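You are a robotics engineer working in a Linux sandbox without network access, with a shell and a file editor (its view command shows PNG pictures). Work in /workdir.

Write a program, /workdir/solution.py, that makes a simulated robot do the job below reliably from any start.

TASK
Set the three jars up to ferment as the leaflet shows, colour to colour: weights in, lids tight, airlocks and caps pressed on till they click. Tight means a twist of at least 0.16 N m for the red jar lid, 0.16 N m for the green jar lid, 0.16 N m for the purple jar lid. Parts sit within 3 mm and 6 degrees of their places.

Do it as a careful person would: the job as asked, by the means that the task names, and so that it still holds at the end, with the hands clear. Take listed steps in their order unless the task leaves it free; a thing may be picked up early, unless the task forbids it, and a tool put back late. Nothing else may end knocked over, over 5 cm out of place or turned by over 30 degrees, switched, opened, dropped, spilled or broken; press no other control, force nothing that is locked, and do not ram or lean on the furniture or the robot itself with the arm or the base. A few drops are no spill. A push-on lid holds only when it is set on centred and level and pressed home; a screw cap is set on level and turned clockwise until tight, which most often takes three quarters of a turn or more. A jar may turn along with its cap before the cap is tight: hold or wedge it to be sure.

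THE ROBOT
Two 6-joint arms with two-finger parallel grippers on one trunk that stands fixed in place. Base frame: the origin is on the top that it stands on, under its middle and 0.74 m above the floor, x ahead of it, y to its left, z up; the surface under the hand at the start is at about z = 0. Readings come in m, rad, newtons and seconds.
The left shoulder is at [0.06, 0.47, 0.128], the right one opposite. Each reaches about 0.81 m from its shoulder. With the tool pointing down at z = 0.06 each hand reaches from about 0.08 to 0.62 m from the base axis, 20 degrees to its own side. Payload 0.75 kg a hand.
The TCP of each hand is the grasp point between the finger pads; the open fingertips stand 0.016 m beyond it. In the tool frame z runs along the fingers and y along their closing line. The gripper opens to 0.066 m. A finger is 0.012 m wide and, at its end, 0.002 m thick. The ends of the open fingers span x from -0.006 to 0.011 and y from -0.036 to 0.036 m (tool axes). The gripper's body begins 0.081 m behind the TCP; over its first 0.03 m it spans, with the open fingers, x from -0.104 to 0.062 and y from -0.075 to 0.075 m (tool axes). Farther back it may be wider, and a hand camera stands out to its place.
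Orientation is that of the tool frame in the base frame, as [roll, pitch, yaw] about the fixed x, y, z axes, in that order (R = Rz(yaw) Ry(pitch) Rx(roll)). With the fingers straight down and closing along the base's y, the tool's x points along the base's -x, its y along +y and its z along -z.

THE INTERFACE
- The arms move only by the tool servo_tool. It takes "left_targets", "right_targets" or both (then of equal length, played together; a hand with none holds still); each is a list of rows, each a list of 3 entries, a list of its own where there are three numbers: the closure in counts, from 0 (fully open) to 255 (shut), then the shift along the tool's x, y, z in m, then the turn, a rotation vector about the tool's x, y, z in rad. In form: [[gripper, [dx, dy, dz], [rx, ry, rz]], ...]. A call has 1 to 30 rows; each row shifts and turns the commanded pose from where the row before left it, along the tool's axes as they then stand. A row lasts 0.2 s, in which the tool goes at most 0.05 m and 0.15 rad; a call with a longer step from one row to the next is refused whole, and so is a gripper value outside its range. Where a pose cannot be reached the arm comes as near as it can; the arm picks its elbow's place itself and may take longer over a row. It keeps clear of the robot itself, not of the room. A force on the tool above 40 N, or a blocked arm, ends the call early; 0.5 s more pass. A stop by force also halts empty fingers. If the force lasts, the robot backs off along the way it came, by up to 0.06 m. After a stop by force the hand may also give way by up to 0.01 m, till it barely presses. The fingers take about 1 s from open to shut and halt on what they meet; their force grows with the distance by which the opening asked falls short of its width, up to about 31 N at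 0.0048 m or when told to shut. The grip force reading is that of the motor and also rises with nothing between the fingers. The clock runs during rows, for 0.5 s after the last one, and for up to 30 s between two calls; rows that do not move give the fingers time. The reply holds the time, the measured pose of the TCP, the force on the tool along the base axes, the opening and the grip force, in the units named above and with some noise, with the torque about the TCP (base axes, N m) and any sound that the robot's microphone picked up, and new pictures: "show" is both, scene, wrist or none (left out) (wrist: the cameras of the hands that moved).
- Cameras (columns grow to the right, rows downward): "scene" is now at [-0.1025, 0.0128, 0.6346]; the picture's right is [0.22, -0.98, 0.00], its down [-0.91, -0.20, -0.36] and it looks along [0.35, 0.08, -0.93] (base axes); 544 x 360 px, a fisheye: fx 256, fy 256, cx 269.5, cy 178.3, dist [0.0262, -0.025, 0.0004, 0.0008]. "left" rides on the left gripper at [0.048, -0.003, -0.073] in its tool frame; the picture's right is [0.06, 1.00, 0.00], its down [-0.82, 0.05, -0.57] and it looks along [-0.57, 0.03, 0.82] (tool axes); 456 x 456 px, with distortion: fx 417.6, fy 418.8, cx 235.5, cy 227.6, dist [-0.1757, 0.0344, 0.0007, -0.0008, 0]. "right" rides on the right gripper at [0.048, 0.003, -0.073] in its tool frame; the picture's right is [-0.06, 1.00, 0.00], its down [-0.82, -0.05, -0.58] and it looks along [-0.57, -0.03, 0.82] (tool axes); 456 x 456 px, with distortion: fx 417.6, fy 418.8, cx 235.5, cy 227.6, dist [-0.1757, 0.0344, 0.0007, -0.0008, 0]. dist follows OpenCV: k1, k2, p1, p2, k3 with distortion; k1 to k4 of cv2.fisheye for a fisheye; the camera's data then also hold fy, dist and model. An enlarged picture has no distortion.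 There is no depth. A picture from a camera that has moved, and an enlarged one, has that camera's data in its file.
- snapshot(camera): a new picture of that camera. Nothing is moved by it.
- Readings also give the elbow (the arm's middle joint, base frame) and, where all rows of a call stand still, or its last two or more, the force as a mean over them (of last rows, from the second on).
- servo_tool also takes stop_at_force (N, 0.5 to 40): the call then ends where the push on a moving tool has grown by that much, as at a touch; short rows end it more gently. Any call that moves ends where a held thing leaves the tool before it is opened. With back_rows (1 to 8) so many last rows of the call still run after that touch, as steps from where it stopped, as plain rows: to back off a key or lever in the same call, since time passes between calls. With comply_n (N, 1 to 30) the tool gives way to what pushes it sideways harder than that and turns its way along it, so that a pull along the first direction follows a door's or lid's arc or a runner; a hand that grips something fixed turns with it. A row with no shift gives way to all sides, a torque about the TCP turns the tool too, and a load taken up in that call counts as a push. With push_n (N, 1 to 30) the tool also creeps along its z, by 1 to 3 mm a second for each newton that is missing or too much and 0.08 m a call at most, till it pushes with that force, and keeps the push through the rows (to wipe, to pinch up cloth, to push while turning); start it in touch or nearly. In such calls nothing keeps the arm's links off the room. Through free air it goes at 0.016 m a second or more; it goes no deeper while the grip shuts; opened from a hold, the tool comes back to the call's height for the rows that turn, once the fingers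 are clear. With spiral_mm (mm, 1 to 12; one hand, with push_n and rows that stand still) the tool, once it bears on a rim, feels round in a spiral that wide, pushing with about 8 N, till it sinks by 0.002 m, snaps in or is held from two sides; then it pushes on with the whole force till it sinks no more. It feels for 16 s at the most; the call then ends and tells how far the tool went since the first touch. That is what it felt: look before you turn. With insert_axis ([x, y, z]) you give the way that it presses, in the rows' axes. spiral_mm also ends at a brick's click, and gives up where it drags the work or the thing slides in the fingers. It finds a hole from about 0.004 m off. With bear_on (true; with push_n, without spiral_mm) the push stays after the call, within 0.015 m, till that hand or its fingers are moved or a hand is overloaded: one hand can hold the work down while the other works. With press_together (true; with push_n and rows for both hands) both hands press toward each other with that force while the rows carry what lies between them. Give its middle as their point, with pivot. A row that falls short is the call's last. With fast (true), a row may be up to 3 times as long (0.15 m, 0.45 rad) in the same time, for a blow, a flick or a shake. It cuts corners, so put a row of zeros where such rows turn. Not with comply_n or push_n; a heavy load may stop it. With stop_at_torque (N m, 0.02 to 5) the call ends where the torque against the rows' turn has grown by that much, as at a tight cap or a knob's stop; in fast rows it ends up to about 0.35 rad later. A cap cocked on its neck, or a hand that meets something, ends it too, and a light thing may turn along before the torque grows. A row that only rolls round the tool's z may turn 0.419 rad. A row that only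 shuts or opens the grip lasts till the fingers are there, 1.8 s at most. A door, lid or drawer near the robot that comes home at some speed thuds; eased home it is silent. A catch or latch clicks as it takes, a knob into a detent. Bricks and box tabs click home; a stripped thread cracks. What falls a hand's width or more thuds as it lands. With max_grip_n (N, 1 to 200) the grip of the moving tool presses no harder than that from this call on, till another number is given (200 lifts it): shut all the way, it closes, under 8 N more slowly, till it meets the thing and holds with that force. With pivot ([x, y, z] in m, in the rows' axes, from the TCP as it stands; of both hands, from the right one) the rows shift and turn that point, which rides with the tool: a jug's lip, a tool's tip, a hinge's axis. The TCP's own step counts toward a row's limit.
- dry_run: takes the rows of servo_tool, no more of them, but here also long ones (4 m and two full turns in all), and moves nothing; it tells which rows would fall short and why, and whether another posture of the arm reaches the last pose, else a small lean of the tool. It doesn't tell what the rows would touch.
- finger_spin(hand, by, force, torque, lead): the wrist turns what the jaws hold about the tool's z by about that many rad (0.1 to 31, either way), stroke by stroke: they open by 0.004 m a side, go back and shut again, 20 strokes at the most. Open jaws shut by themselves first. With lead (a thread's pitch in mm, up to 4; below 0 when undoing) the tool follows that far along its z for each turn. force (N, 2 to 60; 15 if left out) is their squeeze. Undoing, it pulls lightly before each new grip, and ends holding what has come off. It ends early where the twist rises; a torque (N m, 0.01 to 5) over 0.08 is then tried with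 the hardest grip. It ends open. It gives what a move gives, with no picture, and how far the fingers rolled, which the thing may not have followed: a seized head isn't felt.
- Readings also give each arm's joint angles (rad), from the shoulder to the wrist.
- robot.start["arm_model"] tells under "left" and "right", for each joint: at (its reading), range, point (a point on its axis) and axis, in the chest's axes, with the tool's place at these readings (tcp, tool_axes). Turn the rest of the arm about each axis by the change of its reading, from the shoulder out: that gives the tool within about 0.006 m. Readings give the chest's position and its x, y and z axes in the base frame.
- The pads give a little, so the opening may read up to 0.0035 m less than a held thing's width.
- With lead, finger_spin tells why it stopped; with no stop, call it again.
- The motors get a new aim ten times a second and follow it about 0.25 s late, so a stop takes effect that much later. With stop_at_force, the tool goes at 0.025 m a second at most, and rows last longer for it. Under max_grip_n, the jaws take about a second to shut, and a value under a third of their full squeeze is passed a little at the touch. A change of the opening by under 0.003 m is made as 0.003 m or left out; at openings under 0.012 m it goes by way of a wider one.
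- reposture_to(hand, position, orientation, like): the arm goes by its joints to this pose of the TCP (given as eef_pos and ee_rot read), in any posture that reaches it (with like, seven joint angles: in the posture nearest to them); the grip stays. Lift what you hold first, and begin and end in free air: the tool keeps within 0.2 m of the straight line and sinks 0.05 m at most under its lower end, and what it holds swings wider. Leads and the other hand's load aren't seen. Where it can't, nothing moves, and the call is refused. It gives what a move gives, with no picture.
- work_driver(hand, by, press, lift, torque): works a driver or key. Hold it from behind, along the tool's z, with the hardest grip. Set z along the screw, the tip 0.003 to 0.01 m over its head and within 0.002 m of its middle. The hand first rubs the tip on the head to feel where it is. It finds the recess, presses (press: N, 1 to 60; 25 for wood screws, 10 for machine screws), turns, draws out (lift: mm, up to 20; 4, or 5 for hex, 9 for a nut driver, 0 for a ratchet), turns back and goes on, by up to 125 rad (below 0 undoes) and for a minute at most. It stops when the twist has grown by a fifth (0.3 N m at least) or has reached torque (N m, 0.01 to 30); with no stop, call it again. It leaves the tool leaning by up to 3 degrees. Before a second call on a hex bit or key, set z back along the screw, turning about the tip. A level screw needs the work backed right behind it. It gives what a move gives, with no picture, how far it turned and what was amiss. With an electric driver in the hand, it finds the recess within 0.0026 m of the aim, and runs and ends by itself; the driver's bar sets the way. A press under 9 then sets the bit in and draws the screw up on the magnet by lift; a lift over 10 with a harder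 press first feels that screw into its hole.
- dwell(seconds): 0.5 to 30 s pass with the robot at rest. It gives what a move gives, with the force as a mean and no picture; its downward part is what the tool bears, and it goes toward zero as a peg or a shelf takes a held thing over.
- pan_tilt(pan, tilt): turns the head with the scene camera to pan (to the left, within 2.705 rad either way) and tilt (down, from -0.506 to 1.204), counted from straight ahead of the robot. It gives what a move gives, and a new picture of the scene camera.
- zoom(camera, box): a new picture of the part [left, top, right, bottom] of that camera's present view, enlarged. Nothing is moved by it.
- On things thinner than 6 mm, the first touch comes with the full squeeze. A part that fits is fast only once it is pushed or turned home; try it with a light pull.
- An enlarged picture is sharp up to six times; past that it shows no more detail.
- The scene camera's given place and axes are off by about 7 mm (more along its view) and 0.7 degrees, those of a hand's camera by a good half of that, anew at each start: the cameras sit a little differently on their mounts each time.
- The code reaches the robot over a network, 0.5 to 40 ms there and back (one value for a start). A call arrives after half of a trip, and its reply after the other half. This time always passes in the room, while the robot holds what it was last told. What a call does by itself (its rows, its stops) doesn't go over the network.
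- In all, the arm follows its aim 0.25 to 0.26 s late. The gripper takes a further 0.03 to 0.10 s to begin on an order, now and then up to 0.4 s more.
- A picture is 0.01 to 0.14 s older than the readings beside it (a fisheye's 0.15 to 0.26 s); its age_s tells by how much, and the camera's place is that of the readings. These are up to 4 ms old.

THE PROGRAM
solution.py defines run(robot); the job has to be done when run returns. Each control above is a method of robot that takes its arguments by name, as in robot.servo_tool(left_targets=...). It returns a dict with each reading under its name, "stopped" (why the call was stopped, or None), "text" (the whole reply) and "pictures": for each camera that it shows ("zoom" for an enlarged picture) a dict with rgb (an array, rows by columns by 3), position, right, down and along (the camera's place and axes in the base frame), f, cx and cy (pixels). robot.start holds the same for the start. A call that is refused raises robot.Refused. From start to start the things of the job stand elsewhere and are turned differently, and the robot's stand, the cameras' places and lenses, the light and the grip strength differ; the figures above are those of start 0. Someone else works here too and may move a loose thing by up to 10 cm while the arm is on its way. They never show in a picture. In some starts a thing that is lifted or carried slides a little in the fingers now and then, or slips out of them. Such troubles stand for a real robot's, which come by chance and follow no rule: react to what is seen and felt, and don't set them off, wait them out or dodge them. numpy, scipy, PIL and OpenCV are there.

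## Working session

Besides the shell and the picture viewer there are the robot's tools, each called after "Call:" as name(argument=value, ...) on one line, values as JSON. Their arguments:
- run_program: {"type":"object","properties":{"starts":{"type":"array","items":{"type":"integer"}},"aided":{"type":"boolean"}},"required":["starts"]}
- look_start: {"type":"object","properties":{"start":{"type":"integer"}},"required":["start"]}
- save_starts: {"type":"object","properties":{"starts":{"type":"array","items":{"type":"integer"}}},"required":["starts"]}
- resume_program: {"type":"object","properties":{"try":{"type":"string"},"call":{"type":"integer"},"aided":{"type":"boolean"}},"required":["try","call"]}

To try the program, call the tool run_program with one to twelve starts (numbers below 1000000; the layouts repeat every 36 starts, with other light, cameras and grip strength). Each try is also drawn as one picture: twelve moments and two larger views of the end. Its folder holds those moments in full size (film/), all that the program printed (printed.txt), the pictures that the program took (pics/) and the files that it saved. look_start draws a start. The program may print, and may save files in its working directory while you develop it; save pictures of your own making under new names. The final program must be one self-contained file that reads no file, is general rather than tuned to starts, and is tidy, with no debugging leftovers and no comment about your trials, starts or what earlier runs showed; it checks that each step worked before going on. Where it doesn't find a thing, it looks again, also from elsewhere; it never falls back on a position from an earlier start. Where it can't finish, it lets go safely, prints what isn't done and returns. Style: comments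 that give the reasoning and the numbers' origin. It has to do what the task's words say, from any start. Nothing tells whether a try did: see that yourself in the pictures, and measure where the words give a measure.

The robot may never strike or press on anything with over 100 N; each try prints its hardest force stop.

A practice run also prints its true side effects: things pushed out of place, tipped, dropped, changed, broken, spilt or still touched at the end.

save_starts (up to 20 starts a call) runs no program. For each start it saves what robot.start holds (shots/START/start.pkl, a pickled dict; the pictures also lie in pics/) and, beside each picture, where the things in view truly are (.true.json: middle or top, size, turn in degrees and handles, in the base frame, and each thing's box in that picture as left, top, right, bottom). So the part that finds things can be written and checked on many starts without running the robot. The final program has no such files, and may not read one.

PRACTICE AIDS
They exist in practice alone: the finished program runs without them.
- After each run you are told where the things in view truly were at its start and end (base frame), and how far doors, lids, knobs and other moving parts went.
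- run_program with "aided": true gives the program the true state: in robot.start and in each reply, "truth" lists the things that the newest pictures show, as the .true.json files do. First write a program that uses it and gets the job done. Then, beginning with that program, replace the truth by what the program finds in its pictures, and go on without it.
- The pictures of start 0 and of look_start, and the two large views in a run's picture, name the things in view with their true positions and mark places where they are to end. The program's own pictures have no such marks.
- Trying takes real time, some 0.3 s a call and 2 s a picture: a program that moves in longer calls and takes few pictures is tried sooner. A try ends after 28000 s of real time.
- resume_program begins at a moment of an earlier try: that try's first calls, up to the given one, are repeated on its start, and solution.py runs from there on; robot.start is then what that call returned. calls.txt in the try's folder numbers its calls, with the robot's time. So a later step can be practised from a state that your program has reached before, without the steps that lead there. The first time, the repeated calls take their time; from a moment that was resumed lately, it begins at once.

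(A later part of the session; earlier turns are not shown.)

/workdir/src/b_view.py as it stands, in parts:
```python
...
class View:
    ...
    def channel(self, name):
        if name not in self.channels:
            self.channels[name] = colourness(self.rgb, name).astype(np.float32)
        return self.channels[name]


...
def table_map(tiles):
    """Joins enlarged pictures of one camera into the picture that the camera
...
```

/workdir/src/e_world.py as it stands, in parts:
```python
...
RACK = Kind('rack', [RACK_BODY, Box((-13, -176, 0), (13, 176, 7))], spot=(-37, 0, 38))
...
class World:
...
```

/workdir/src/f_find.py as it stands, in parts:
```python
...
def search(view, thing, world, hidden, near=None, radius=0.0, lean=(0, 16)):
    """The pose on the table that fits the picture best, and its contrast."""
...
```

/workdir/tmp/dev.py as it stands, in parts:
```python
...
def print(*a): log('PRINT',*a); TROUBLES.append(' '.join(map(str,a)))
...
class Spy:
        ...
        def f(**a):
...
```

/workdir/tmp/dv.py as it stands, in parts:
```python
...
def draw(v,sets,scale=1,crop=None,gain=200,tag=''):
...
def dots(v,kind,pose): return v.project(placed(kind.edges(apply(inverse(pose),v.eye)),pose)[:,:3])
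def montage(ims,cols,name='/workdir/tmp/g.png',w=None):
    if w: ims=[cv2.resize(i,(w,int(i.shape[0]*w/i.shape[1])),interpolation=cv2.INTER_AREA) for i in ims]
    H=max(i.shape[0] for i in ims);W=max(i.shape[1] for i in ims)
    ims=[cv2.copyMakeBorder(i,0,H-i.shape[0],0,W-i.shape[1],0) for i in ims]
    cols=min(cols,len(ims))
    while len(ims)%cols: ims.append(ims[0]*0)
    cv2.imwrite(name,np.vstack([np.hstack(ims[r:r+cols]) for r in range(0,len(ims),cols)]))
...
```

```bash
cd /workdir && cat src/i_hands.py src/j_fit.py
```

```text
# ------------------------------------------------------ picking and placing

# An airlock lies flat, across a cap, or with one end up on something: pitch in
# degrees and height of its middle in mm.
AIRLOCK_LEANS = ((0, 16), (0, 30), (-15, 25), (19, 19))
# Scores that lie between those of a seat with its part and of an empty one.
SEATED = {JAR: 0.3, WEIGHT: 0.55, LID: 0.62, AIRLOCK: 0.33, CAP: 0.42}


def fitness(views, part, pose):
    return np.mean([contrast(view, part, pose, np.zeros((1, 3)), view.hidden)[0] for view in views])


def see_on_table(world, views, part):
    """The part's pose by the hand's camera: near where it should be, or else as
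    far off as someone may have moved it. None if it does not show."""
    view, kind = views[-1], part.kind
    hidden = view.hidden.copy()
    for other in world.parts:
        if other is not part and other.pose is not None and other.kind is kind is WEIGHT:
            blank(view, hidden, other)
    spread = resting(kind, 3 * MM)
    if kind is AIRLOCK:
        spread[2:5] = 6 * MM, 6 * DEG, 6 * DEG
    for radius in (0.025, 0.13):
        starts = [search(view, part, world, hidden, apply(part.pose, kind.spot), radius, lean)[0]
                  for lean in AIRLOCK_LEANS[:4 if kind is AIRLOCK else 1]]
        fits = [refine(views, part, start, spread, world) for start in starts + [part.pose] if start is not None]
        pose, score = highest((pose, min(fitness(views, part, pose), 0.25 + share)) for pose, share in fits)
        if score > 0.55:
            return pose
    return None


def see_on_seat(world, view, part):
    """The pose of a part that should be in its seat. None if it does not show."""
    spread = np.array([2 * MM, 2 * MM, 1.5 * MM, 1.5 * DEG, 1.5 * DEG, 1 * DEG])
    if part.kind is WEIGHT:
        # Glass seen through glass has no colour of its own, only edges.
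        steps = np.pad(grid(*[np.arange(-5, 5.1, 0.5) * MM] * 2), ((0, 0), (0, 4)))
        start = frame(steps[support(view, WEIGHT, part.pose, steps, 2).argmax(), :3]) @ part.pose
        pose = refine([view], part, start, spread, reaches=FINE)[0]
        score = support(view, WEIGHT, pose, np.zeros((1, 6)), 1)[0]
    else:
        starts = [shift(x * MM, y * MM) @ part.pose for x, y in ((0, 0), (3, 0), (-3, 0), (0, 3), (0, -3))]
        pose, share = highest(refine([view], part, start, spread, world) for start in starts)
        score = (share + fitness([view], part, pose)) / 2
    return pose if score > SEATED[part.kind] else None


def grounded(kind, pose):
    """A part that is seen a little above or below the table lies on it: the rest is the arm's error."""
    gap = apply(pose, kind.skin)[:, 2].min()
    return shift(z=-gap) @ pose if gap < 6 * MM else pose


def forget(part):
    """Takes a part off the map. The place that it had on the table is kept in mind."""
    if part.pose is not None and part.middle[2] < 0.06:
        part.home = part.pose
    part.pose = None


def sight(world, views, part):
    """Updates the place of a part, and of what lies close round it, from the hand's
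    pictures. Returns its pose as seen, the one by which this arm will meet it."""
    if on_seat(world, part, part.pose):
        seen = see_on_seat(world, views[-1], part)
    else:
        seen = see_on_table(world, views, part)
    if seen is None:
        forget(part)
        raise Lost(f'the {part} is not where it was')
    part.pose = grounded(part.kind, seen)
    for other in [world.block, *world.parts]:
        if (other is not part and other.pose is not None and other.kind is not AIRLOCK and abs(other.pose[2, 3]) < 3 * MM
                and np.linalg.norm(other.middle - part.middle) < other.kind.extent + 0.07):
            pose, share = refine(views, other, other.pose, resting(other.kind, 2 * MM), world, (6, 4, *COARSE))
            if share > 0.6:
                other.pose = grounded(other.kind, pose)
    return seen


def looks(world, part, hold, tool):
    """The postures from which a part is looked at before it is gripped. An airlock may lean,
    and its height shows only from two sides. Seen end-on, its clear body hides its stem, so
    for the looks the hand swings about it as far as it takes to see it from the side."""
    arm, back = hold.arm, look_offset(part.kind, hold.in_hand)
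    if part.kind is not AIRLOCK:
        return [arm.joints_for(tool @ back)]
    middle, swings = shift(*apply(hold.in_hand, AIRLOCK.middle)), np.arange(-60, 61, 10) * DEG
    asides = np.array([shift(0, y, -abs(y) / 2) for y in (0.035, -0.035, 0)])
    tools = (tool @ middle @ turn_y(swings) @ inverse(middle) @ back)[:, None] @ asides
    joints, eyes = arm.reach(tools), (tools @ CAMERA)[..., :3, 3]
    good = np.abs(joints - arm.joints_for(tool)).max(-1) < 1.5
    good[good] = ((world.clearance(arm, joints[good], FULL_OPENING) > 0.008)
                  & in_sight(world, eyes[good], np.tile(apply(part.pose, AIRLOCK.spot), (good.sum(), 1)), [part]))
    end_on = np.abs(unit(eyes[:, 2] - part.middle) @ part.pose[:3, 2])
    best = np.argmin(4 * np.maximum(end_on - 0.45, 0) + 0.3 * np.abs(swings) + 9 * ~good[:, 2] + ~good[:, :2].any(1))
    return [*joints[best, :2][good[best, :2]][:1], joints[best, 2] if good[best, 2] else arm.joints_for(tool @ back)]


def approach(world, part, hold):
    """Brings the open hand in front of the part, looking until the part is where the
    last look was aimed. Returns the tool's pose for the grip."""
    arm, back = hold.arm, look_offset(part.kind, hold.in_hand)
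    tool = stance(world, part, part.pose, hold, False)
    for _ in range(3):
        seen = sight(world, [look_from(world, arm, q) for q in looks(world, part, hold, tool)], part)
        before, tool = tool, stance(world, part, part.pose, hold, False, arm.joints_for(tool))
        miss = difference(tool @ back, before @ back)
        if np.linalg.norm(miss[:3]) < 0.02 and np.linalg.norm(miss[3:]) < 22 * DEG:
            if part.kind is AIRLOCK:
                travel(world, arm, arm.joints_for(tool @ back))
            return seen @ inverse(part.pose) @ tool
    raise Trouble(f'the {part} seems to be somewhere else at each look')


def holding(arm):
    return arm.held is not None and abs(arm.opening - arm.hold.width) < 5 * MM


def find_in_hand(view, part, before, doubt):
    """The fingers leave a part free only to slide and to swing in their plane. The less
    the doubt, the more it takes to believe that it has. The view is in the tool's frame."""
    kind, pad = part.kind, shift(3 * MM, 0, 8 * MM)
    sight = unit((apply(before, kind.middle) - view.eye) * [1, 0, 1])
    aside, along = grid(np.arange(-13, 13.1, 0.65), np.arange(-10, 10.1, 2)).T * MM
    steps = np.pad(np.outer(aside, np.cross(EY, sight)) + np.outer(along, sight), ((0, 0), (0, 3)))
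    swung = pad @ turn_y(np.arange(-30, 31, 2) * DEG) @ inverse(pad)

    def doubted(slide, swing):
        return 0.018 / doubt * np.log1p(np.hypot(slide / (2 * MM), swing / (4 * DEG)))
    scores = np.array([support(view, kind, swing @ before, steps, 2.5)
                       - doubted(np.hypot(aside, along), abs(rotvec(swing)[1])) for swing in swung])
    starts = [before]
    for _ in range(6):
        i, k = np.unravel_index(scores.argmax(), scores.shape)
        starts.append(frame(steps[k, :3]) @ swung[i] @ before)
        scores[max(i - 1, 0):i + 2, np.linalg.norm(steps - steps[k], axis=1) < 2.2 * MM] = -1
    spread = np.array([1 * MM, 0.4 * MM, 1.2 * MM, 0.5 * DEG, 1.5 * DEG, 0.7 * DEG])
    fits = [refine([view], part, start, spread, reaches=FINE)[0] for start in starts]
    moves = [np.linalg.norm(difference(pose @ inverse(before) @ pad, pad).reshape(2, 3), axis=1) for pose in fits]
    return highest((pose, support(view, kind, pose, np.zeros((1, 6)), 1)[0] - doubted(*move)) for pose, move in zip(fits, moves))


def check_hold(arm, doubt=1.0):
    """Makes sure that the part is still held, and sees how. Returns the picture."""
    view = arm.view()
    if not holding(arm):
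        raise Lost(f'the {arm.held} is not in the fingers')
    outside, view.pose = view.pose, view.mount
    arm.in_hand, view.pose = find_in_hand(view, arm.held, arm.in_hand, doubt)[0], outside
    return view


def grasp(world, part, hold):
    """Closes the fingers on the part where it lies. Returns the tool's pose."""
    part.tried.append(hold)
    arm, tool = hold.arm, approach(world, part, hold)
    arm.grip, arm.sounds = counts(hold.opening), ''
    short = tool @ shift(z=-GRIPS[part.kind].back)
    arm.glide(short)
    arm.settle(short, 1 * MM, 2 * MM)
    arm.glide(tool, 0.006)
    arm.settle(tool, 1 * MM, 1.2 * MM)
    reached = inverse(arm.pose()) @ tool @ hold.in_hand
    if np.linalg.norm((reached - hold.in_hand)[:3, 3]) > 6 * MM:
        raise Trouble(f'a finger met something on the way to the {part}')
    arm.set_grip(0)
    # The fingers centre the part and square it.
    arm.held, arm.hold, arm.in_hand = part, hold, frame(reached[:3, 3] * [1, 0, 1], hold.in_hand[:3, :3])
    forget(part)
    if not holding(arm):
        let_go(arm, None)
        raise Lost(f'the fingers missed the {part}')
    return tool


def pick(world, part, hold):
    arm, tool = hold.arm, grasp(world, part, hold)
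    arm.load, part.fast, part.turned = GRIPS[part.kind].mass, False, 0.0
    arm.glide(shift(z=LIFT) @ tool, 0.006)
    check_hold(arm)


def withdraw(arm, distance):
    """Draws back along the fingers, as far as the arm can."""
    start = arm.pose()
    for back in np.array([1, 0.8, 0.6, 0.3]) * distance:
        path = arm.line(start @ shift(z=-back))
        if path is not None:
            return arm.follow(path, 0.008)


def let_go(arm, pose, opening=None):
    part = arm.held
    arm.set_grip(opening or arm.hold.opening)
    part.pose, arm.held, arm.load = pose, None, 0.0
    withdraw(arm, 1.2 * GRIPS[part.kind].back)


def steered(arm):
    """The part's pose in the tool's frame by which the hand is steered. A lid that has
    swung in the fingers swings back as it is set down, so the hand does not follow that."""
    if arm.held.kind is not LID:
        return arm.in_hand
    return frame(apply(arm.in_hand, LID.middle), arm.hold.in_hand[:3, :3]) @ shift(*-LID.middle)


def hover(world, arm, goal, rise):
    """Carries the part to that far over its goal. Returns the part's pose at the goal, turned
    as it is held. If the part has swung on the way, the hand is set anew."""
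    part = arm.held
    for _ in range(3):
        before = steered(arm)
        tool = stance(world, part, goal, arm.hold._replace(in_hand=before), True)
        travel(world, arm, arm.joints_for(shift(z=rise) @ tool), pace=0.018 if part.kind is JAR else 0.025)
        check_hold(arm, 0.7)
        if np.linalg.norm(rotvec(inverse(before) @ steered(arm))) < 5 * DEG:
            break
    return tool @ before


def height_over(arm, goal):
    return (arm.pose() @ steered(arm))[2, 3] - goal[2, 3]


def hold_at(arm, goal, height):
    arm.settle(shift(z=height) @ goal @ inverse(steered(arm)))


def lower(arm, goal, height, pace=0.003):
    """Moves the held part to that height over its goal, if nothing is in the way. Returns the height reached."""
    arm.glide(shift(z=height) @ goal @ inverse(steered(arm)), pace, learn=False)
    return height_over(arm, goal)


def put_down(world, arm, pose):
    goal = hover(world, arm, pose, 0.018)
    hold_at(arm, goal, 0.010)
    if lower(arm, goal, -2 * MM) > 6 * MM:
        raise Trouble(f'something lies where the {arm.held} was to be put down')
    let_go(arm, goal)


# ------------------------------------------------------------------ fitting

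# Heights in mm over a part's seat: where it comes to rest under a light push, and
# where it would land on the rim instead.
RESTS = {JAR: (0, 28), WEIGHT: (0, 26), LID: (5.5, 13), AIRLOCK: (2, 9), CAP: (2, 9.5)}
# Where else to try when it lands on the rim. The seats take a miss of about 2 mm.
PROBES = np.vstack([(0, 0, 0), 2 * MM * CIRCLE[::7], 4 * MM * CIRCLE[2::4]])


def line_up(world, arm, goal, height):
    """Holds the part over its goal. High up and with the hand leaning, the arm's
    error grows to millimetres, so there the goal is taken from the lid as the
    same picture shows it."""
    part = arm.held
    lid = world.part(LID, part.colour)
    seen, spread = lid.pose, np.array([4 * MM, 4 * MM, 1.5 * MM, 0.2 * DEG, 0.2 * DEG, 0.01 * DEG])
    for _ in range(3):
        hold_at(arm, goal, height)
        view = check_hold(arm, 0.5)
        if part.kind in (AIRLOCK, CAP):
            blank(view, view.hidden, Thing(part.kind, pose=arm.pose() @ arm.in_hand))
            starts = [shift(x * MM, y * MM) @ seen for x, y in ((0, 0), (4, 0), (-4, 0), (0, 4), (0, -4))]
            pose, share = highest(refine([view], lid, start, spread, world) for start in starts)
            if share > 0.4:
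                goal, seen = frame(pose[:3, 3] - seen[:3, 3]) @ goal, frame(pose[:3, 3], seen[:3, :3])
        miss = difference(shift(z=height) @ goal, arm.pose() @ steered(arm))
        if np.hypot(*miss[:2]) < 3 * MM and np.linalg.norm(miss[3:]) < 3 * DEG:
            break
    return goal


def goes_in(arm, goal):
    """Lowers the part in steps, so that the push stays light if it lands on the rim."""
    part = arm.held
    rest, rim = np.array(RESTS[part.kind]) * MM
    for height in np.linspace(rim, rest - 3 * MM, int((rim - rest) / (8 * MM)) + 2)[1:]:
        if part.kind is WEIGHT and height < 0:
            hold_at(arm, goal, 7 * MM)
        reached = lower(arm, goal, height)
        if not holding(arm):
            raise Lost(f'the {part} slipped out over its place')
        if reached > height + 4.5 * MM:
            break
    if part.kind is LID:
        # With one side caught on the rim, it sinks half the way and leans by 8 degrees.
        check_hold(arm)
        if angle_between((arm.pose() @ arm.in_hand)[:3, 2], EZ) > 4.5 * DEG:
            return False
    return reached < rest + min((rim - rest) * 0.6, 8 * MM)


def enter(world, arm):
    """Brings the held part into the mouth of its seat. Returns the pose that it is to have there."""
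    part = arm.held
    above = (RESTS[part.kind][1] + 4) * MM
    aim = line_up(world, arm, hover(world, arm, seat(world, part), GRIPS[part.kind].rise), above + 2 * MM)
    probes, likely = list(PROBES), np.zeros(3)
    for _ in range(13):
        probe = probes.pop(np.linalg.norm(probes - likely, axis=1).argmin())
        goal, before = frame(probe) @ aim, arm.in_hand
        hold_at(arm, goal, above)
        if goes_in(arm, goal):
            return goal
        lower(arm, goal, above)
        check_hold(arm, 0.5)
        # What goes over a neck is tipped up on the side that landed on the rim: it has to go that way.
        lean = arm.pose()[:3, :3] @ (arm.in_hand - before)[:3, 2] * [1, 1, 0]
        if part.kind in (LID, CAP) and np.linalg.norm(lean) > 3 * DEG:
            likely = probe - 2 * MM * unit(lean)
    raise Trouble(f'the {part} does not go into its place')


def press_on(arm, goal):
    """Presses harder and harder until the click. The robot stops itself at a reading of 40 N."""
    with contextlib.suppress(Stopped):
        for force in range(3, 37, 3):
            height = height_over(arm, goal)
            if 'snap' in arm.sounds or height < -8 * MM or not holding(arm):
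                break
            arm.bear_down(shift(z=height) @ goal @ inverse(arm.in_hand), goal[:3, 3], force)
        arm.ease()
    if 'snap' not in arm.sounds:
        raise Trouble(f'the {arm.held} did not click')


# A lid goes down its thread by this much a radian, and by this much in all.
THREAD_LEAD, THREAD_DEPTH = 3.8 * MM / (2 * np.pi), 6.5 * MM
# The reading at which a lid is tight: the 0.16 N m asked for, and as much again for the wrist's friction.
TIGHT = 0.32


def heading(arm, axis):
    """How far the held lid is turned about its axis."""
    turned = inverse(axis) @ arm.pose() @ arm.in_hand
    return np.arctan2(turned[1, 0], turned[0, 0])


def stroke(arm, axis, way):
    """Joint angles for turning the hand about its lid's axis (way 1: clockwise, down the thread)
    as far as the arm easily goes. The axis' origin is that of the lid when it is home."""
    angles = way * np.arange(0, 360, 6) * DEG
    tools = axis @ turn_z(heading(arm, axis) - angles) @ inverse(arm.in_hand)
    tools[:, 2, 3] += np.clip(THREAD_DEPTH - THREAD_LEAD * (arm.held.turned + np.maximum(angles, 0)), 0, THREAD_DEPTH)
    path = arm.reach(tools, SLACK)
    easy = (np.abs(np.diff(path, axis=0)).max(1) < 0.3) & (np.abs(path[1:, 5]) < JOINT_HIGH[5] - 0.1)
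    return path[1:1 + np.argmin(np.r_[easy, False])]


def twist(arm, axis, path):
    """Turns the held lid, bearing lightly on it. Returns whether it met resistance. The stop goes
    by the torque's growth within a call, so a twist is one call, and a rise at its very end counts too."""
    lid, before = arm.held, heading(arm, axis)
    way = np.sign(path[-1, 5] - arm.q[5])
    try:
        arm.follow(path[:14], 0.01, 0.06, bias=np.r_[0.7 * arm.downward(arm.q, np.zeros(3))[1][:5], way], stop_at_torque=0.2)
        return arm.torque > 0.2
    except Stopped:
        arm.anchor()
        return True
    finally:
        lid.turned += way * ((0.1 + way * (before - heading(arm, axis))) % (2 * np.pi) - 0.1)


def proves_tight(arm, axis):
    """Leans on the lid in small steps. One that is not tight just follows."""
    tool = inverse(axis) @ arm.pose(arm.command)
    for angle in np.arange(1, 13) * 0.014:
        q = arm.joints_for(axis @ turn_z(-angle) @ tool, 2 * SLACK)
        arm.send([q, q, q])
        if arm.torque > TIGHT:
            return True
    return False


def grip_anew(arm, axis):
    """Opens the fingers, turns them back round the lid and closes them again."""
    path = stroke(arm, axis, -1)
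    if len(path) < 6:
        raise Trouble(f'the hand has no room to turn the {arm.held}')
    arm.set_grip(FULL_OPENING)
    arm.follow(path, bias=np.zeros(6))
    arm.settle(arm.pose(path[-1]), 1 * MM, 1 * MM)
    arm.set_grip(0)


def screw_on(arm, goal):
    """Turns the lid stroke by stroke, with a new grip in between, until it is tight."""
    lid, arm.in_hand = arm.held, steered(arm)
    # The hand errs on the low side, where the lid's skirt gives it room.
    axis = goal @ shift(z=height_over(arm, goal) - max(THREAD_DEPTH - THREAD_LEAD * lid.turned, 0) - 1.5 * MM)
    for _ in range(36):
        path = stroke(arm, axis, 1)
        if len(path) < 3:
            grip_anew(arm, axis)
        else:
            tight = twist(arm, axis, path) and holding(arm) and proves_tight(arm, axis)
            arm.ease()
            if tight and lid.turned > np.pi:
                return
            if tight:
                # It binds too soon, so it sits askew: turned back, it drops level.
                for _ in range(int(lid.turned / (84 * DEG) + 1.5)):
                    back = stroke(arm, axis, -1)
                    if len(back):
                        twist(arm, axis, back)
                lid.turned = 0.0
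        if not holding(arm):
            raise Lost(f'the fingers slipped off the {lid}')
        if lid.turned > 7 * np.pi:
            lid.turned = 0.0
            break
    raise Trouble(f'the {lid} does not catch its thread')


def is_home(world, view, part):
    """A single view tells the height less well than the place."""
    seen = see_on_seat(world, view, part)
    if seen is None:
        return False
    miss = apply(seen, part.kind.middle) - part.middle
    return np.hypot(*miss[:2]) < 6 * MM and abs(miss[2]) < 8 * MM and angle_between(seen[:3, 2], EZ) < 6 * DEG


def confirm(world, arm, part, tool):
    """Looks at a part that the hand has just left in its seat; in doubt, from two more sides."""
    path = arm.line(tool @ look_offset(part.kind, arm.in_hand))
    if path is not None and world.clearance(arm, path, FULL_OPENING, skip=[part]).min() > 3 * MM:
        arm.grip = 0
        arm.follow(path, 0.01)
    if is_home(world, arm.view(), part):
        return
    joints, sights = viewpoints(world, arm, [part.middle], (25 if part.kind is WEIGHT else 50) * DEG, stack(world, part))
    if not any(is_home(world, look_from(world, arm, q), part) for q in joints[unlike(sights, 2)]):
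        forget(part)
        raise Lost(f'the {part} does not show in its place')


def put_on(world, arm, goal):
    """Makes fast the held part, which has entered its seat, and leaves it there."""
    part = arm.held
    if part.kind is LID:
        screw_on(arm, goal)
    elif part.kind in (AIRLOCK, CAP):
        press_on(arm, goal)
    else:
        arm.ease()
    tool = arm.pose()
    # In a jar's neck there is little room to open the fingers.
    let_go(arm, seat(world, part), 19 * MM if part.kind is WEIGHT else None)
    part.fast = True
    confirm(world, arm, part, tool)
    part.done = True


def lay_down(world, arm, pose):
    """For a part that has swung too far to be stood down: it is let go as low as can be."""
    tool = stance(world, arm.held, pose, arm.hold, True)
    tool[2, 3] -= min(apply(tool, carried_points(arm))[:, 2].min(), 0)
    travel(world, arm, arm.joints_for(shift(z=LIFT) @ tool))
    arm.glide(tool, 0.004)
    arm.held.home = pose
    let_go(arm, None)


def free_hand(world, arm, attempt):
    """After a trouble. A lid that is on its thread stays there; anything else that is
    still held goes to a free place on the table, at each attempt to another."""
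    part = arm.held
    if part is None:
        if arm.pose()[2, 3] < OVER_JARS + 0.08:
            withdraw(arm, 0.04)
    elif part.turned:
        let_go(arm, seat(world, part) @ shift(z=max(THREAD_DEPTH - THREAD_LEAD * part.turned, 0)))
    elif arm.opening < 4 * MM or attempt == 4:
        let_go(arm, None)
    else:
        arm.hold = arm.hold._replace(width=arm.opening)
        hold, down = (arm.hold._replace(in_hand=steered(arm)), put_down) if attempt < 2 else (arm.hold, lay_down)
        places = itertools.islice(free_places(world, part, part.home[:3, 3], [[hold]]), 2 * attempt, 2 * attempt + 8)
        down(world, arm, min((pose for poses in places for pose in poses),
                             key=lambda pose: round(min(cheapest(passing(world, part, pose, [hold], True)) - hold.cost, 99))))
```

```bash
cd /workdir && cat tmp/dev.py; cat tmp/dv.py; ls runs/035_start5 runs/035_start5/pics; ls shots | head -50
```

```text
import pickle,time,os,traceback,builtins,resource
np.set_printoptions(precision=1,suppress=True,linewidth=200)
LOG=open('log.txt','a'); SPY=[None]
def log(*a):
    r=SPY[0]; builtins.print(f'[{r.n} {r.clock:.0f}]' if r else '',*a,file=LOG,flush=True)
TROUBLES=[]; TRACE=[]
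def print(*a): log('PRINT',*a); TROUBLES.append(' '.join(map(str,a)))
def extra(r): return [l for l in r['text'].splitlines() if not l.startswith(('left_','right_','chest','head','clock','picture','stops so far','truth'))]
def true_frame():
    rack=JOB[0] and JOB[0].world.rack.pose
    if rack is None: return np.eye(4)
    x,y=rack[:2,3]; return rack@inverse(shift(0.3 if x<0.32 else 0.35,round(y/0.05)*0.05))
def tstr(p): return ('W' if p.kind is WEIGHT else p.kind.name)+'-'+p.colour[0]
class Spy:
    """counts calls, keeps the newest truth"""
    def __init__(s,robot,n=0):
        s.r=robot; s.n=n; s.start=robot.start; s.Refused=robot.Refused; s.truth={}; s.clock=0; s.now=[]; s.pics=0; s.keep(robot.start); SPY[0]=s
    def keep(s,r):
        s.last=r; s.clock=r.get('clock') or s.clock
        if r.get('pictures'):
            s.pics+=1; s.now=[t|{'true':t['centre'],'centre':list(apply(true_frame(),t['centre']))} for t in r.get('truth') or []]
            for t in s.now:
                o=s.truth.get(t['name']); s.truth[t['name']]=t
    def __getattr__(s,k):
        if k.startswith('__'): raise AttributeError(k)
        def f(**a):
            s.n+=1
            try: r=getattr(s.r,k)(**a)
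            except s.Refused as e: log('REFUSED',k,e); raise
            s.keep(r)
            e=extra(r)
            for sd in SHOULDER:
                if sd+'_targets' in a: TRACE.append((s.n,sd,r[sd+'_joint angles'],r[sd+'_contact_force'],r['stopped'],r[sd+'_wrist_torque'][2]))
            if e and k in('servo_tool','reposture_to','dwell'): log('    reply:',[x[:150] for x in e])
            return r
        return f
NAMES={(JAR,'red'):'jar of peppers',(JAR,'green'):'jar of pickles',(JAR,'purple'):'jar of beets'}
def tname(p): return NAMES.get((p.kind,p.colour)) or {WEIGHT:'glass weight',LID:p.colour+' jar lid',AIRLOCK:p.colour+' airlock',CAP:p.colour+' airlock cap'}[p.kind]
def true_of(p,near=None,now=None):
    c=[t for t in (SPY[0].now if now is None else now) if t['name']==tname(p)]
    if not c: return None
    return min(c,key=lambda t:0 if near is None else np.linalg.norm(np.array(t['centre'])-near))
def versus(p,pose,now=None):
    if pose is None: return 'no pose'
    m=apply(pose,p.kind.middle); t=true_of(p,m,now)
    if t is None: return f'at {m/MM} (no truth)'
    return f"at {m/MM} true-est {(np.array(t['centre'])-m)/MM} tilt est {angle_between(pose[:3,2],EZ)/DEG:.0f} true {t['tilt']}"
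_vi=View.__init__
def _vinit(self,picture,balance=True):
    _vi(self,picture,balance)
    if balance and np.asarray(picture['rgb']).dtype==np.uint8: self.raw=np.asarray(picture['rgb'])
    self.truth=SPY[0].now if SPY[0] else []
View.__init__=_vinit
def pack(v):
    d=v.__dict__|{'channels':{},'hidden':cv2.imencode('.png',(v.hidden>0.01).astype(np.uint8))[1]}
    if 'raw' in d: d['raw']=cv2.imencode('.png',d['raw'])[1]; d['rgb']=None
    else: d['rgb']=cv2.imencode('.png',np.clip(v.rgb*160,0,255).astype(np.uint8))[1]
    return d
def world_state(w): return dict(things=[{k:([] if k=='tried' else v) for k,v in t.__dict__.items() if k!='kind'} for t in w.fixed+w.parts],rest={k:v for k,v in w.__dict__.items() if isinstance(v,(np.ndarray,float,int))})
def flat(h): return h and (h.arm.side,*h[1:])
def arm_state(a,w): return {k:(w.parts.index(v) if k=='held' and v else flat(v) if k=='hold' else v) for k,v in a.__dict__.items() if k not in('robot','reply','world','glide')}
JOB=[None]
def save_state(job,tag):
    w=job.world
    st=dict(n=job.robot.n,world=world_state(w),head=(job.head.correction,job.head.wide.__dict__|{'rgb':None,'raw':None,'hidden':None,'channels':{}}),arms=[arm_state(a,w) for a in job.arms])
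    pickle.dump(st,open(f'state_{job.robot.n}.pkl','wb')); log(f'======== {tag}  (state {job.robot.n}) cpu {time.process_time():.0f}')
def load_state(robot,fn):
    st=pickle.load(open(fn,'rb')); job=Job(Spy(robot,st['n'])); w=job.world
    for t,d in zip(w.fixed+w.parts,st['world']['things']): t.__dict__.update(d)
    w.__dict__.update(st['world']['rest']); job.head=Head.__new__(Head); job.head.robot=job.robot; job.head.correction=st['head'][0]
    v=View.__new__(View); v.__dict__.update(st['head'][1]); job.head.wide=v
    for a,d in zip(job.arms,st['arms']):
        q=a.q; a.__dict__.update(d); a.held=None if d['held'] is None else w.parts[d['held']]; a.hold=d['hold'] and Hold(a,*d['hold'][1:]); log('resume',fn,a.side,np.abs(q-a.q).max().round(4)); a.q=q
    return job
SHOTS=[]
def shot(tag,view,sets=(),**more):
    im=np.clip(view.rgb*200,0,255).astype(np.uint8)[...,::-1].copy()
    for kind,pose,col in sets:
        if pose is not None:
            for p in view.project(placed(kind.edges(apply(inverse(pose),view.eye)),pose)[:,:3]):
                if np.all(np.abs(p)<5000): cv2.circle(im,tuple(np.round(p*4).astype(int)),3,col,-1,cv2.LINE_AA,2)
    n=len(SHOTS); cv2.putText(im,f'{n} {tag}',(3,14),0,0.5,(255,0,0)); cv2.imwrite('s%03d.jpg'%n,im,[1,92])
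    job=JOB[0]
    pickle.dump(dict(tag=tag,view=pack(view),sets=[(k.name,p) for k,p,_ in sets],world=job and world_state(job.world),arms=job and [arm_state(a,job.world) for a in job.arms],**more),open('s%03d.pkl'%n,'wb')); SHOTS.append(tag)
    return f's{n}'
RED,GREEN=(0,0,255),(0,255,0)
def state(a,tag,goal=None):
    r=a.reply; s=a.side; d=None if goal is None or a.held is None else difference(a.pose()@a.in_hand,goal)
    log('  ',tag,'' if d is None else 'off %s %s'%(d[:3]/MM,d[3:]/DEG),'F',np.array(r[s+'_contact_force']).round(),'Tz %.2f'%r[s+'_wrist_torque'][2],'w %.1f'%(r[s+'_width']/MM))
def wrap(name,owner=None):
    def deco(f):
        g=getattr(owner,name) if owner else globals()[name]
        h=lambda *a,**k: f(g,*a,**k)
        if owner: setattr(owner,name,h)
        else: globals()[name]=h
        return h
    return deco
@wrap('__init__',Job)
def _(g,self,robot): JOB[0]=self; g(self,robot)
@wrap('view',Arm)
def _(g,self): self.__dict__.pop('seen',None); v=g(self); LASTV[0]=v; return v
LASTV=[None]
LASTSCORE=[0]
@wrap('find_in_hand')
def _(g,*a): r=g(*a); LASTSCORE[0]=r[1]; return r
@wrap('check_hold')
def _(g,arm,*a,**k):
    before,part=arm.in_hand,arm.held
    try: r=g(arm,*a,**k)
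    except Trouble: log('  hold LOST',part,'w=%.1f'%(arm.opening/MM),versus(part,arm.pose()@before),shot(f'LOST hold {part}',LASTV[0],[(part.kind,arm.pose()@before,RED)])); raise
    d=difference(arm.in_hand@shift(*part.kind.middle),before@shift(*part.kind.middle)); v=LASTV[0]
    log('  hold',part,'w=%.1f'%(arm.opening/MM),'sc %.2f'%LASTSCORE[0],'chg',d[:3]/MM,d[3:]/DEG,versus(part,arm.pose()@arm.in_hand),shot(f'hold {part}',v,[(part.kind,arm.pose()@before,GREEN),(part.kind,arm.pose()@arm.in_hand,RED)],before=before,side=arm.side))
    return r
@wrap('sight')
def _(g,world,views,part,*a,**k):
    for v in views[:-1]: shot(f'aside {part}',v)
    old=part.pose; near=[(o,o.pose) for o in [world.block]+world.parts if o is not part]
    try: pose=g(world,views,part,*a,**k)
    except Trouble: log('  sight LOST',part,versus(part,old),shot(f'LOST {part}',views[-1],[(part.kind,old,RED)],part=world.parts.index(part),nviews=len(views),old=old)); raise
    near=[(o,p) for o,p in near if o.pose is not p]
    log('  sight',part,'chg',(apply(pose,part.kind.middle)-apply(old,part.kind.middle))/MM,versus(part,pose),*[f'{o.kind.name}:{np.linalg.norm((o.pose-p)[:3,3])/MM:.0f}' for o,p in near],shot(f'sight {part}',views[-1],[(part.kind,pose,RED)]+[(o.kind,o.pose,GREEN) for o,p in near],part=world.parts.index(part),nviews=len(views),old=old)); return pose
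@wrap('fit_arm')
def _(g,arm,views,rack):
    r=g(arm,views,rack); pickle.dump([pack(v) for v in views],open(f'cal_{arm.side}.pkl','wb')); log('calibrated',arm.side,np.round(r*10),'err',arm.error[:10]/DEG,arm.error[10:]/MM,'mount',arm.mount[:3]/MM); return r
@wrap('survey')
def _(g,view,world,things,*a,**k):
    t0=time.process_time(); before=world_state(world); found=g(view,world,things,*a,**k); bad=[]
    if hasattr(view,'q'):
        p=things[0]; log('  scan',p,found.get(p),versus(p,p.pose),'in view:',true_of(p,None) is not None,shot('scan',view,[(p.kind,p.pose,RED)],part=world.parts.index(p))); return found
    for t in TRUTH[0]: t['centre']=list(apply(true_frame(),t['true']))
    for p in things:
        if p.kind is BLOCK: continue
        t=true_of(p,None if p.pose is None else p.middle,TRUTH[0])
        if p not in found or (t and np.linalg.norm(t['centre']-p.middle)>0.012): bad.append(f"{p} ({found.get(p,0):.2f}) {versus(p,p.pose,TRUTH[0])} true {t and np.array(t['centre'])/MM}")
    s=shot('map',view,[(p.kind,p.pose,RED) for p in things if p in found],things=[(world.fixed+world.parts).index(p) for p in things],truth=TRUTH[0],before=before) if bad or len(SHOTS)==0 else ''
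    log('  survey %.1fs'%(time.process_time()-t0),len(found),'of',len(things),s,''.join('\n        BAD '+b for b in bad)); return found
TRUTH=[[]]; FIRST={}
@wrap('zoom',Head)
def _(g,self,*a):
    r=g(self,*a); TRUTH[0]=TRUTH[0]+[t for t in SPY[0].now if not any(t['name']==o['name'] and np.linalg.norm(np.subtract(t['centre'],o['centre']))<0.003 for o in TRUTH[0])]; return r
@wrap('map',Head)
def _(g,self,*a):
    old=TRUTH[0]; TRUTH[0]=[]; v=g(self,*a)
    for t in TRUTH[0]:
        c=[o for o in old if o['name']==t['name']]
        if c and min(np.linalg.norm(np.subtract(t['centre'],o['centre'])) for o in c)>0.0025: log('    changed:',t['name'],np.array(t['centre'])/MM,'tilt',t['tilt'],'' if len(c)>1 else f"from {np.array(c[0]['centre'])/MM}")
    return v
@wrap('persist',Job)
def _(g,self,part,step,*a):
    if step.__name__=='fit': save_state(self,f'{step.__name__} {part}')
    return g(self,part,step,*a)
@wrap('is_home')
def _(g,world,view,part):
    r=g(world,view,part); pose=LASTSEEN[0]; d=np.zeros(6) if pose is None else difference(pose@shift(*part.kind.middle),part.pose@shift(*part.kind.middle))
    log('  confirm',part,r,d[:3]/MM,d[3:5]/DEG,versus(part,part.pose),'turned %.0f'%(part.turned/DEG),shot(f'confirm {part}',view,[(part.kind,pose,RED)],part=world.parts.index(part))); return r
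LASTSEEN=[None]
@wrap('see_on_seat')
def _(g,*a): LASTSEEN[0]=g(*a); return LASTSEEN[0]
def hs(h):
    T=inverse(h.in_hand); return '%s tilt %d open %d h %d cost %.1f'%(h.arm.side,round(np.arctan2(T[0,2],-T[2,2])/DEG),round(h.opening/MM),round(apply(T,(0.003,0,0.008))[2]/MM),h.cost)
@wrap('grasp')
def _(g,world,part,hold):
    log('  pick',part,hs(hold),'cpu %.0f'%time.process_time()); return g(world,part,hold)
@wrap('move',Job)
def _(g,self,part,hold,pose): log('  detour',part,'to',apply(pose,part.kind.middle)/MM); return g(self,part,hold,pose)
@wrap('lower')
def _(g,arm,goal,height,*a,**k):
    try: return g(arm,goal,height,*a,**k)
    finally: state(arm,'lower to %.1f'%(height/MM),goal)
@wrap('bear_down',Arm)
def _(g,self,tool,point,force):
    try: return g(self,tool,point,force)
    finally: state(self,f'bear {force}',frame(point,(tool@self.in_hand)[:3,:3]) if self.held else None)
@wrap('line_up')
def _(g,world,arm,goal,*a,**k):
    r=g(world,arm,goal,*a,**k); log('  lined up',(r[:3,3]-goal[:3,3])/MM); return r
@wrap('proves_tight')
def _(g,arm,axis):
    n=len(TRACE); r=g(arm,axis); state(arm,f'proof {r} turned {arm.held.turned/DEG:.0f} {[round(t[5]*100) for t in TRACE[n-1:]]}',axis); return r
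@wrap('twist')
def _(g,arm,axis,path):
    r=g(arm,axis,path); state(arm,f'twist {6*len(path)} -> {r} turned {arm.held.turned/DEG:.0f} q2 {arm.q[2]:.2f}',axis); return r
@wrap('let_go')
def _(g,arm,pose,*a,**k):
    part=arm.held; state(arm,f'let go {part}',pose); return g(arm,pose,*a,**k)
SETTLES=[]
@wrap('settle',Arm)
def _(g,self,goal,*a):
    seq=[difference(goal,self.pose())]; gl=self.glide
    def glide(*a,**k): r=gl(*a,**k); seq.append(difference(goal,self.pose())); return r
    self.glide=glide
    try: return g(self,goal,*a)
    finally: del self.glide; SETTLES.append((SPY[0].n,self.side,a,np.array(seq)))
FOLLOWS=[]
@wrap('learn_lag',Arm)
def _(g,self,goal,way):
    FOLLOWS.append((SPY[0].n,self.side,self.load,goal,way,self.command,self.q,self.anchored))
    if np.abs(goal-self.q).max()>0.045: log('  HELD BACK',self.side,(goal-self.q)*1000,self.q*100)
    return g(self,goal,way)
def verdict(job):
    job.head.map(); T=TRUTH[0]; out=[]
    jars={c:true_of(job.world.part(JAR,c),None,T) for c in COLOURS}
    for p in job.world.parts:
        j=jars[p.colour]; base=np.array(j['centre']) if j and p.kind is not JAR else apply(job.world.rack.pose,(0,POCKET_Y[p.colour],0.065))
        t=true_of(p,base,T) or SPY[0].truth.get(tname(p))
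        if t is None: continue
        d=(np.array(t['centre'])-base)/MM-[0,0,{JAR:0,WEIGHT:41,LID:53,AIRLOCK:95,CAP:133}[p.kind]]
        log('  END',p,d,t['tilt'])
        if np.hypot(*d[:2])>2.5+(p.kind is JAR)*2 or abs(d[2])>2.1 or t['tilt']>4: out.append(f"{p.colour[0]}{p.kind.name[0].upper()}{d.round().astype(int)}")
    return ' '.join(out)
def experiment(robot):
    if robot.start.get('clock'):
        job=load_state(robot,open('/workdir/tmp/resume.txt').read().strip()); job.prepare=lambda: None; job.get_to_know=lambda p: None
        return resumed(job)
    _run(Spy(robot))
def resumed(job):
    f=job.is_due; job.turn_order=(lambda t: lambda k:[p for p in t(k) if not p.done])(job.turn_order); job.work(); job.use()
_run=run
def run(robot):
    try:
        experiment(robot)
        v=verdict(JOB[0]) if SPY[0].truth else ''
    except Exception as e:
        v='CRASH '+repr(e)+' < '.join(f'{f.name}:{f.lineno}' for f in traceback.extract_tb(e.__traceback__)[::-1][:6]); log(traceback.format_exc())
    pickle.dump(TRACE,open('trace.pkl','wb')); pickle.dump((SETTLES,FOLLOWS),open('moves.pkl','wb'))
    s=f'calls {SPY[0].n} pics {SPY[0].pics} cpu {time.process_time():.0f} MB {resource.getrusage(0).ru_maxrss//1024} troubles {len(TROUBLES)-1} | {(TROUBLES or [""])[-1][:150]} | {v}'
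    log('SUMMARY',s); builtins.print(s)
import pickle,json,glob,sys,time,re
for _f in sorted(glob.glob('/workdir/src/[a-y]_*.py')): exec(compile(open(_f).read(),_f,'exec'))
np.set_printoptions(precision=2,suppress=True,linewidth=200)
def truths(s):
    seen={}
    for c in ['scene','left','right']:
        for t in json.load(open(f'/workdir/shots/{s%36}/pics/000_{c}.true.json'))['things']:
            seen[(t['name'],tuple(t['centre']))]=t
    return list(seen.values())
def img8(v,gain=200): return np.clip(v.rgb*gain,0,255).astype(np.uint8)[...,::-1].copy()
def draw(v,sets,scale=1,crop=None,gain=200,tag=''):
    im=img8(v,gain); o=np.zeros(2)
    if crop is not None:
        c=np.maximum(np.array(crop,int),0); im=im[c[1]:c[3],c[0]:c[2]]; o=c[:2]
    im=cv2.resize(im,None,fx=scale,fy=scale,interpolation=cv2.INTER_CUBIC if scale>1 else cv2.INTER_AREA)
    for uv,col in sets:
        for p in uv:
            if np.all(np.abs(p)<5000): cv2.circle(im,tuple(np.round(((p-o+0.5)*scale-0.5)*4).astype(int)),4,col,-1,cv2.LINE_AA,2)
    cv2.putText(im,tag,(3,14),0,0.5,(255,0,0))
    return im
def dots(v,kind,pose): return v.project(placed(kind.edges(apply(inverse(pose),v.eye)),pose)[:,:3])
def montage(ims,cols,name='/workdir/tmp/g.png',w=None):
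    if w: ims=[cv2.resize(i,(w,int(i.shape[0]*w/i.shape[1])),interpolation=cv2.INTER_AREA) for i in ims]
    H=max(i.shape[0] for i in ims);W=max(i.shape[1] for i in ims)
    ims=[cv2.copyMakeBorder(i,0,H-i.shape[0],0,W-i.shape[1],0) for i in ims]
    cols=min(cols,len(ims))
    while len(ims)%cols: ims.append(ims[0]*0)
    cv2.imwrite(name,np.vstack([np.hstack(ims[r:r+cols]) for r in range(0,len(ims),cols)]))
def load_map(s):
    log=pickle.load(open(f'/workdir/runs/012_start{s}/log.pkl','rb'))
    return table_map([t['pictures']['zoom'] for t in log['tiles']]),log
SS=(2,8,14,18,20,23,24,26,28,34)
def mkview(d):
    v=View.__new__(View); v.__dict__.update(d); v.channels={}
    if d['hidden'].dtype==np.uint8 and d['hidden'].ndim<2 or d['hidden'].shape[-1]==1:
        v.hidden=cv2.imdecode(d['hidden'],0).astype(np.float32)
        v.rgb=balanced(cv2.imdecode(d['raw'],1).astype(np.float32)) if d['rgb'] is None else cv2.imdecode(d['rgb'],1).astype(np.float32)/160
    else: v.rgb=v.rgb.astype(np.float32); v.hidden=v.hidden.astype(np.float32)
    return v
KIND={k.name:k for k in (*KINDS,RACK,BLOCK)}
def mkworld(ws):
    w=World()
    for t,d in zip(w.fixed+w.parts,ws['things']): t.__dict__.update(d)
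    w.__dict__.update(ws['rest']); return w
def mkarms(w,states):
    arms=[]
    for d in states:
        a=Arm.__new__(Arm); a.__dict__.update(d); a.held=None if d['held'] is None else w.parts[d['held']]; arms.append(a)
    return arms
class Shot:
    def __init__(s,run,n=None):
        s.fn=run if n is None else f'/workdir/runs/{run.replace("_","_start")}/s{n:03d}.pkl'; d=pickle.load(open(s.fn,'rb')); s.__dict__.update(d)
        s.name=re.sub(r'.*runs/(\d+)_start(\d+)/s0*(\d+).pkl',r'\1_\2/\3',s.fn)
        s.view=mkview(d['view']); s.world=mkworld(d['world']); s.arms=mkarms(s.world,d['arms']); s.sets=[(KIND[k],p) for k,p in d['sets']]
        if 'side' in d: s.arm=s.arms[list(SHOULDER).index(d['side'])]
def shots(runs,pat):
    for r in runs.split():
        for d in sorted(glob.glob(f'/workdir/runs/{r.replace("_","_start") if "_" in r else r+"_*"}')):
            for l in open(d+'/log.txt'):
                m=re.search(r' s(\d+)\s*$',l)
                if m and re.search(pat,l): yield Shot(f'{d}/s{int(m[1]):03d}.pkl')
NAMES={(JAR,'red'):'jar of peppers',(JAR,'green'):'jar of pickles',(JAR,'purple'):'jar of beets'}
def tname(p): return NAMES.get((p.kind,p.colour)) or {WEIGHT:'glass weight',LID:p.colour+' jar lid',AIRLOCK:p.colour+' airlock',CAP:p.colour+' airlock cap'}[p.kind]
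def true_of(p,near,now):
    c=[t for t in now if t['name']==tname(p)]
    return min(c,key=lambda t:np.linalg.norm(np.array(t['centre'])-near)) if c else None
from PIL import Image
def true_frame(rack):
    """maps true coordinates into the program's frame"""
    x,y=rack[:2,3]; return rack@inverse(shift(0.3 if x<0.32 else 0.35,round(y/0.05)*0.05))
def cal_views(run,side,n=12):
    d=f'/workdir/runs/{run.replace("_","_start")}'; S=int(run.split('_')[1]); st=pickle.load(open(sorted(glob.glob(d+'/state_*.pkl'),key=lambda f:int(f.split('_')[-1][:-4]))[0],'rb'))
    w=mkworld(st['world']); arm=mkarms(w,st['arms'])[list(SHOULDER).index(side)]
    def pic(fn):
        p=json.load(open(fn)); p['rgb']=np.array(Image.open(fn[:-4]+'png').convert('RGB')); return p
    gm=[s.view.given_mount for s in [Shot(f) for f in glob.glob('/workdir/runs/030_start13/s03[0-4].pkl')+glob.glob('/workdir/runs/030_start13/s027.pkl')] if hasattr(s.view,'given_mount') and np.sign(s.view.given_mount[1,3])==(1 if side=='right' else -1)][0]
    views=[]
    for i,fn in enumerate(sorted(glob.glob(f'{d}/pics/*_{side}.json'),key=lambda f:int(f.split('/')[-1].split('_')[0]))[1:n+1]):
        v=View(pic(fn)); v.given_mount=gm; v.q=backward(side,v.pose@inverse(gm)); v.opening=(0.066,0.04,0.055,0.025)[i%4]; views.append(v)
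    return w,arm,views
runs/035_start5:
calls.txt
film
film.png
log.txt
moves.pkl
pics
printed.txt
solution.py
trace.pkl

runs/035_start5/pics:
000_left.json
000_left.png
000_right.json
000_right.png
000_scene.json
000_scene.png
006_scene.json
006_scene.png
007_zoom.json
007_zoom.png
008_zoom.json
008_zoom.png
009_zoom.json
009_zoom.png
010_zoom.json
010_zoom.png
011_zoom.json
011_zoom.png
012_zoom.json
012_zoom.png
013_zoom.json
013_zoom.png
014_zoom.json
014_zoom.png
015_zoom.json
015_zoom.png
016_zoom.json
016_zoom.png
017_zoom.json
017_zoom.png
018_zoom.json
018_zoom.png
019_zoom.json
019_zoom.png
020_zoom.json
020_zoom.png
021_zoom.json
021_zoom.png
022_zoom.json
022_zoom.png
0
1
10
11
12
13
14
15
16
17
18
19
2
20
21
22
23
24
25
26
27
28
29
3
30
31
32
33
34
35
4
5
6
7
8
9
```

```bash
cd /workdir && cat > tmp/an70.py <<'E'
exec(open('/workdir/tmp/dv.py').read())
def pic(fn):
    p=json.load(open(fn)); p['rgb']=np.array(Image.open(fn[:-4]+'png').convert('RGB')); return p
def map_of(run):
    fs=sorted(glob.glob(f'/workdir/runs/{run}/pics/*_zoom.json'),key=lambda f:int(f.split('/')[-1].split('_')[0]))[:8]
    return table_map([pic(f) for f in fs])
if __name__=='__main__':
    v=map_of('035_start5'); w=World()
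    pose,score=search(v,w.rack,w,v.hidden,np.array([0.3,0]),0.25); print(pose,score)
    im=draw(v,[(dots(v,RACK,pose),(0,0,255))] if pose is not None else [],0.6)
    ch=cv2.resize((np.clip(v.channel('rack')/0.3,0,1)*255).astype(np.uint8),im.shape[1::-1])
    montage([im,cv2.cvtColor(ch,cv2.COLOR_GRAY2BGR)],1)
E
python tmp/an70.py
```

```text
[[ 1.    0.    0.    0.37]
 [ 0.    1.    0.   -0.  ]
 [ 0.    0.    1.    0.  ]
 [ 0.    0.    0.    1.  ]] 0.4967186
```

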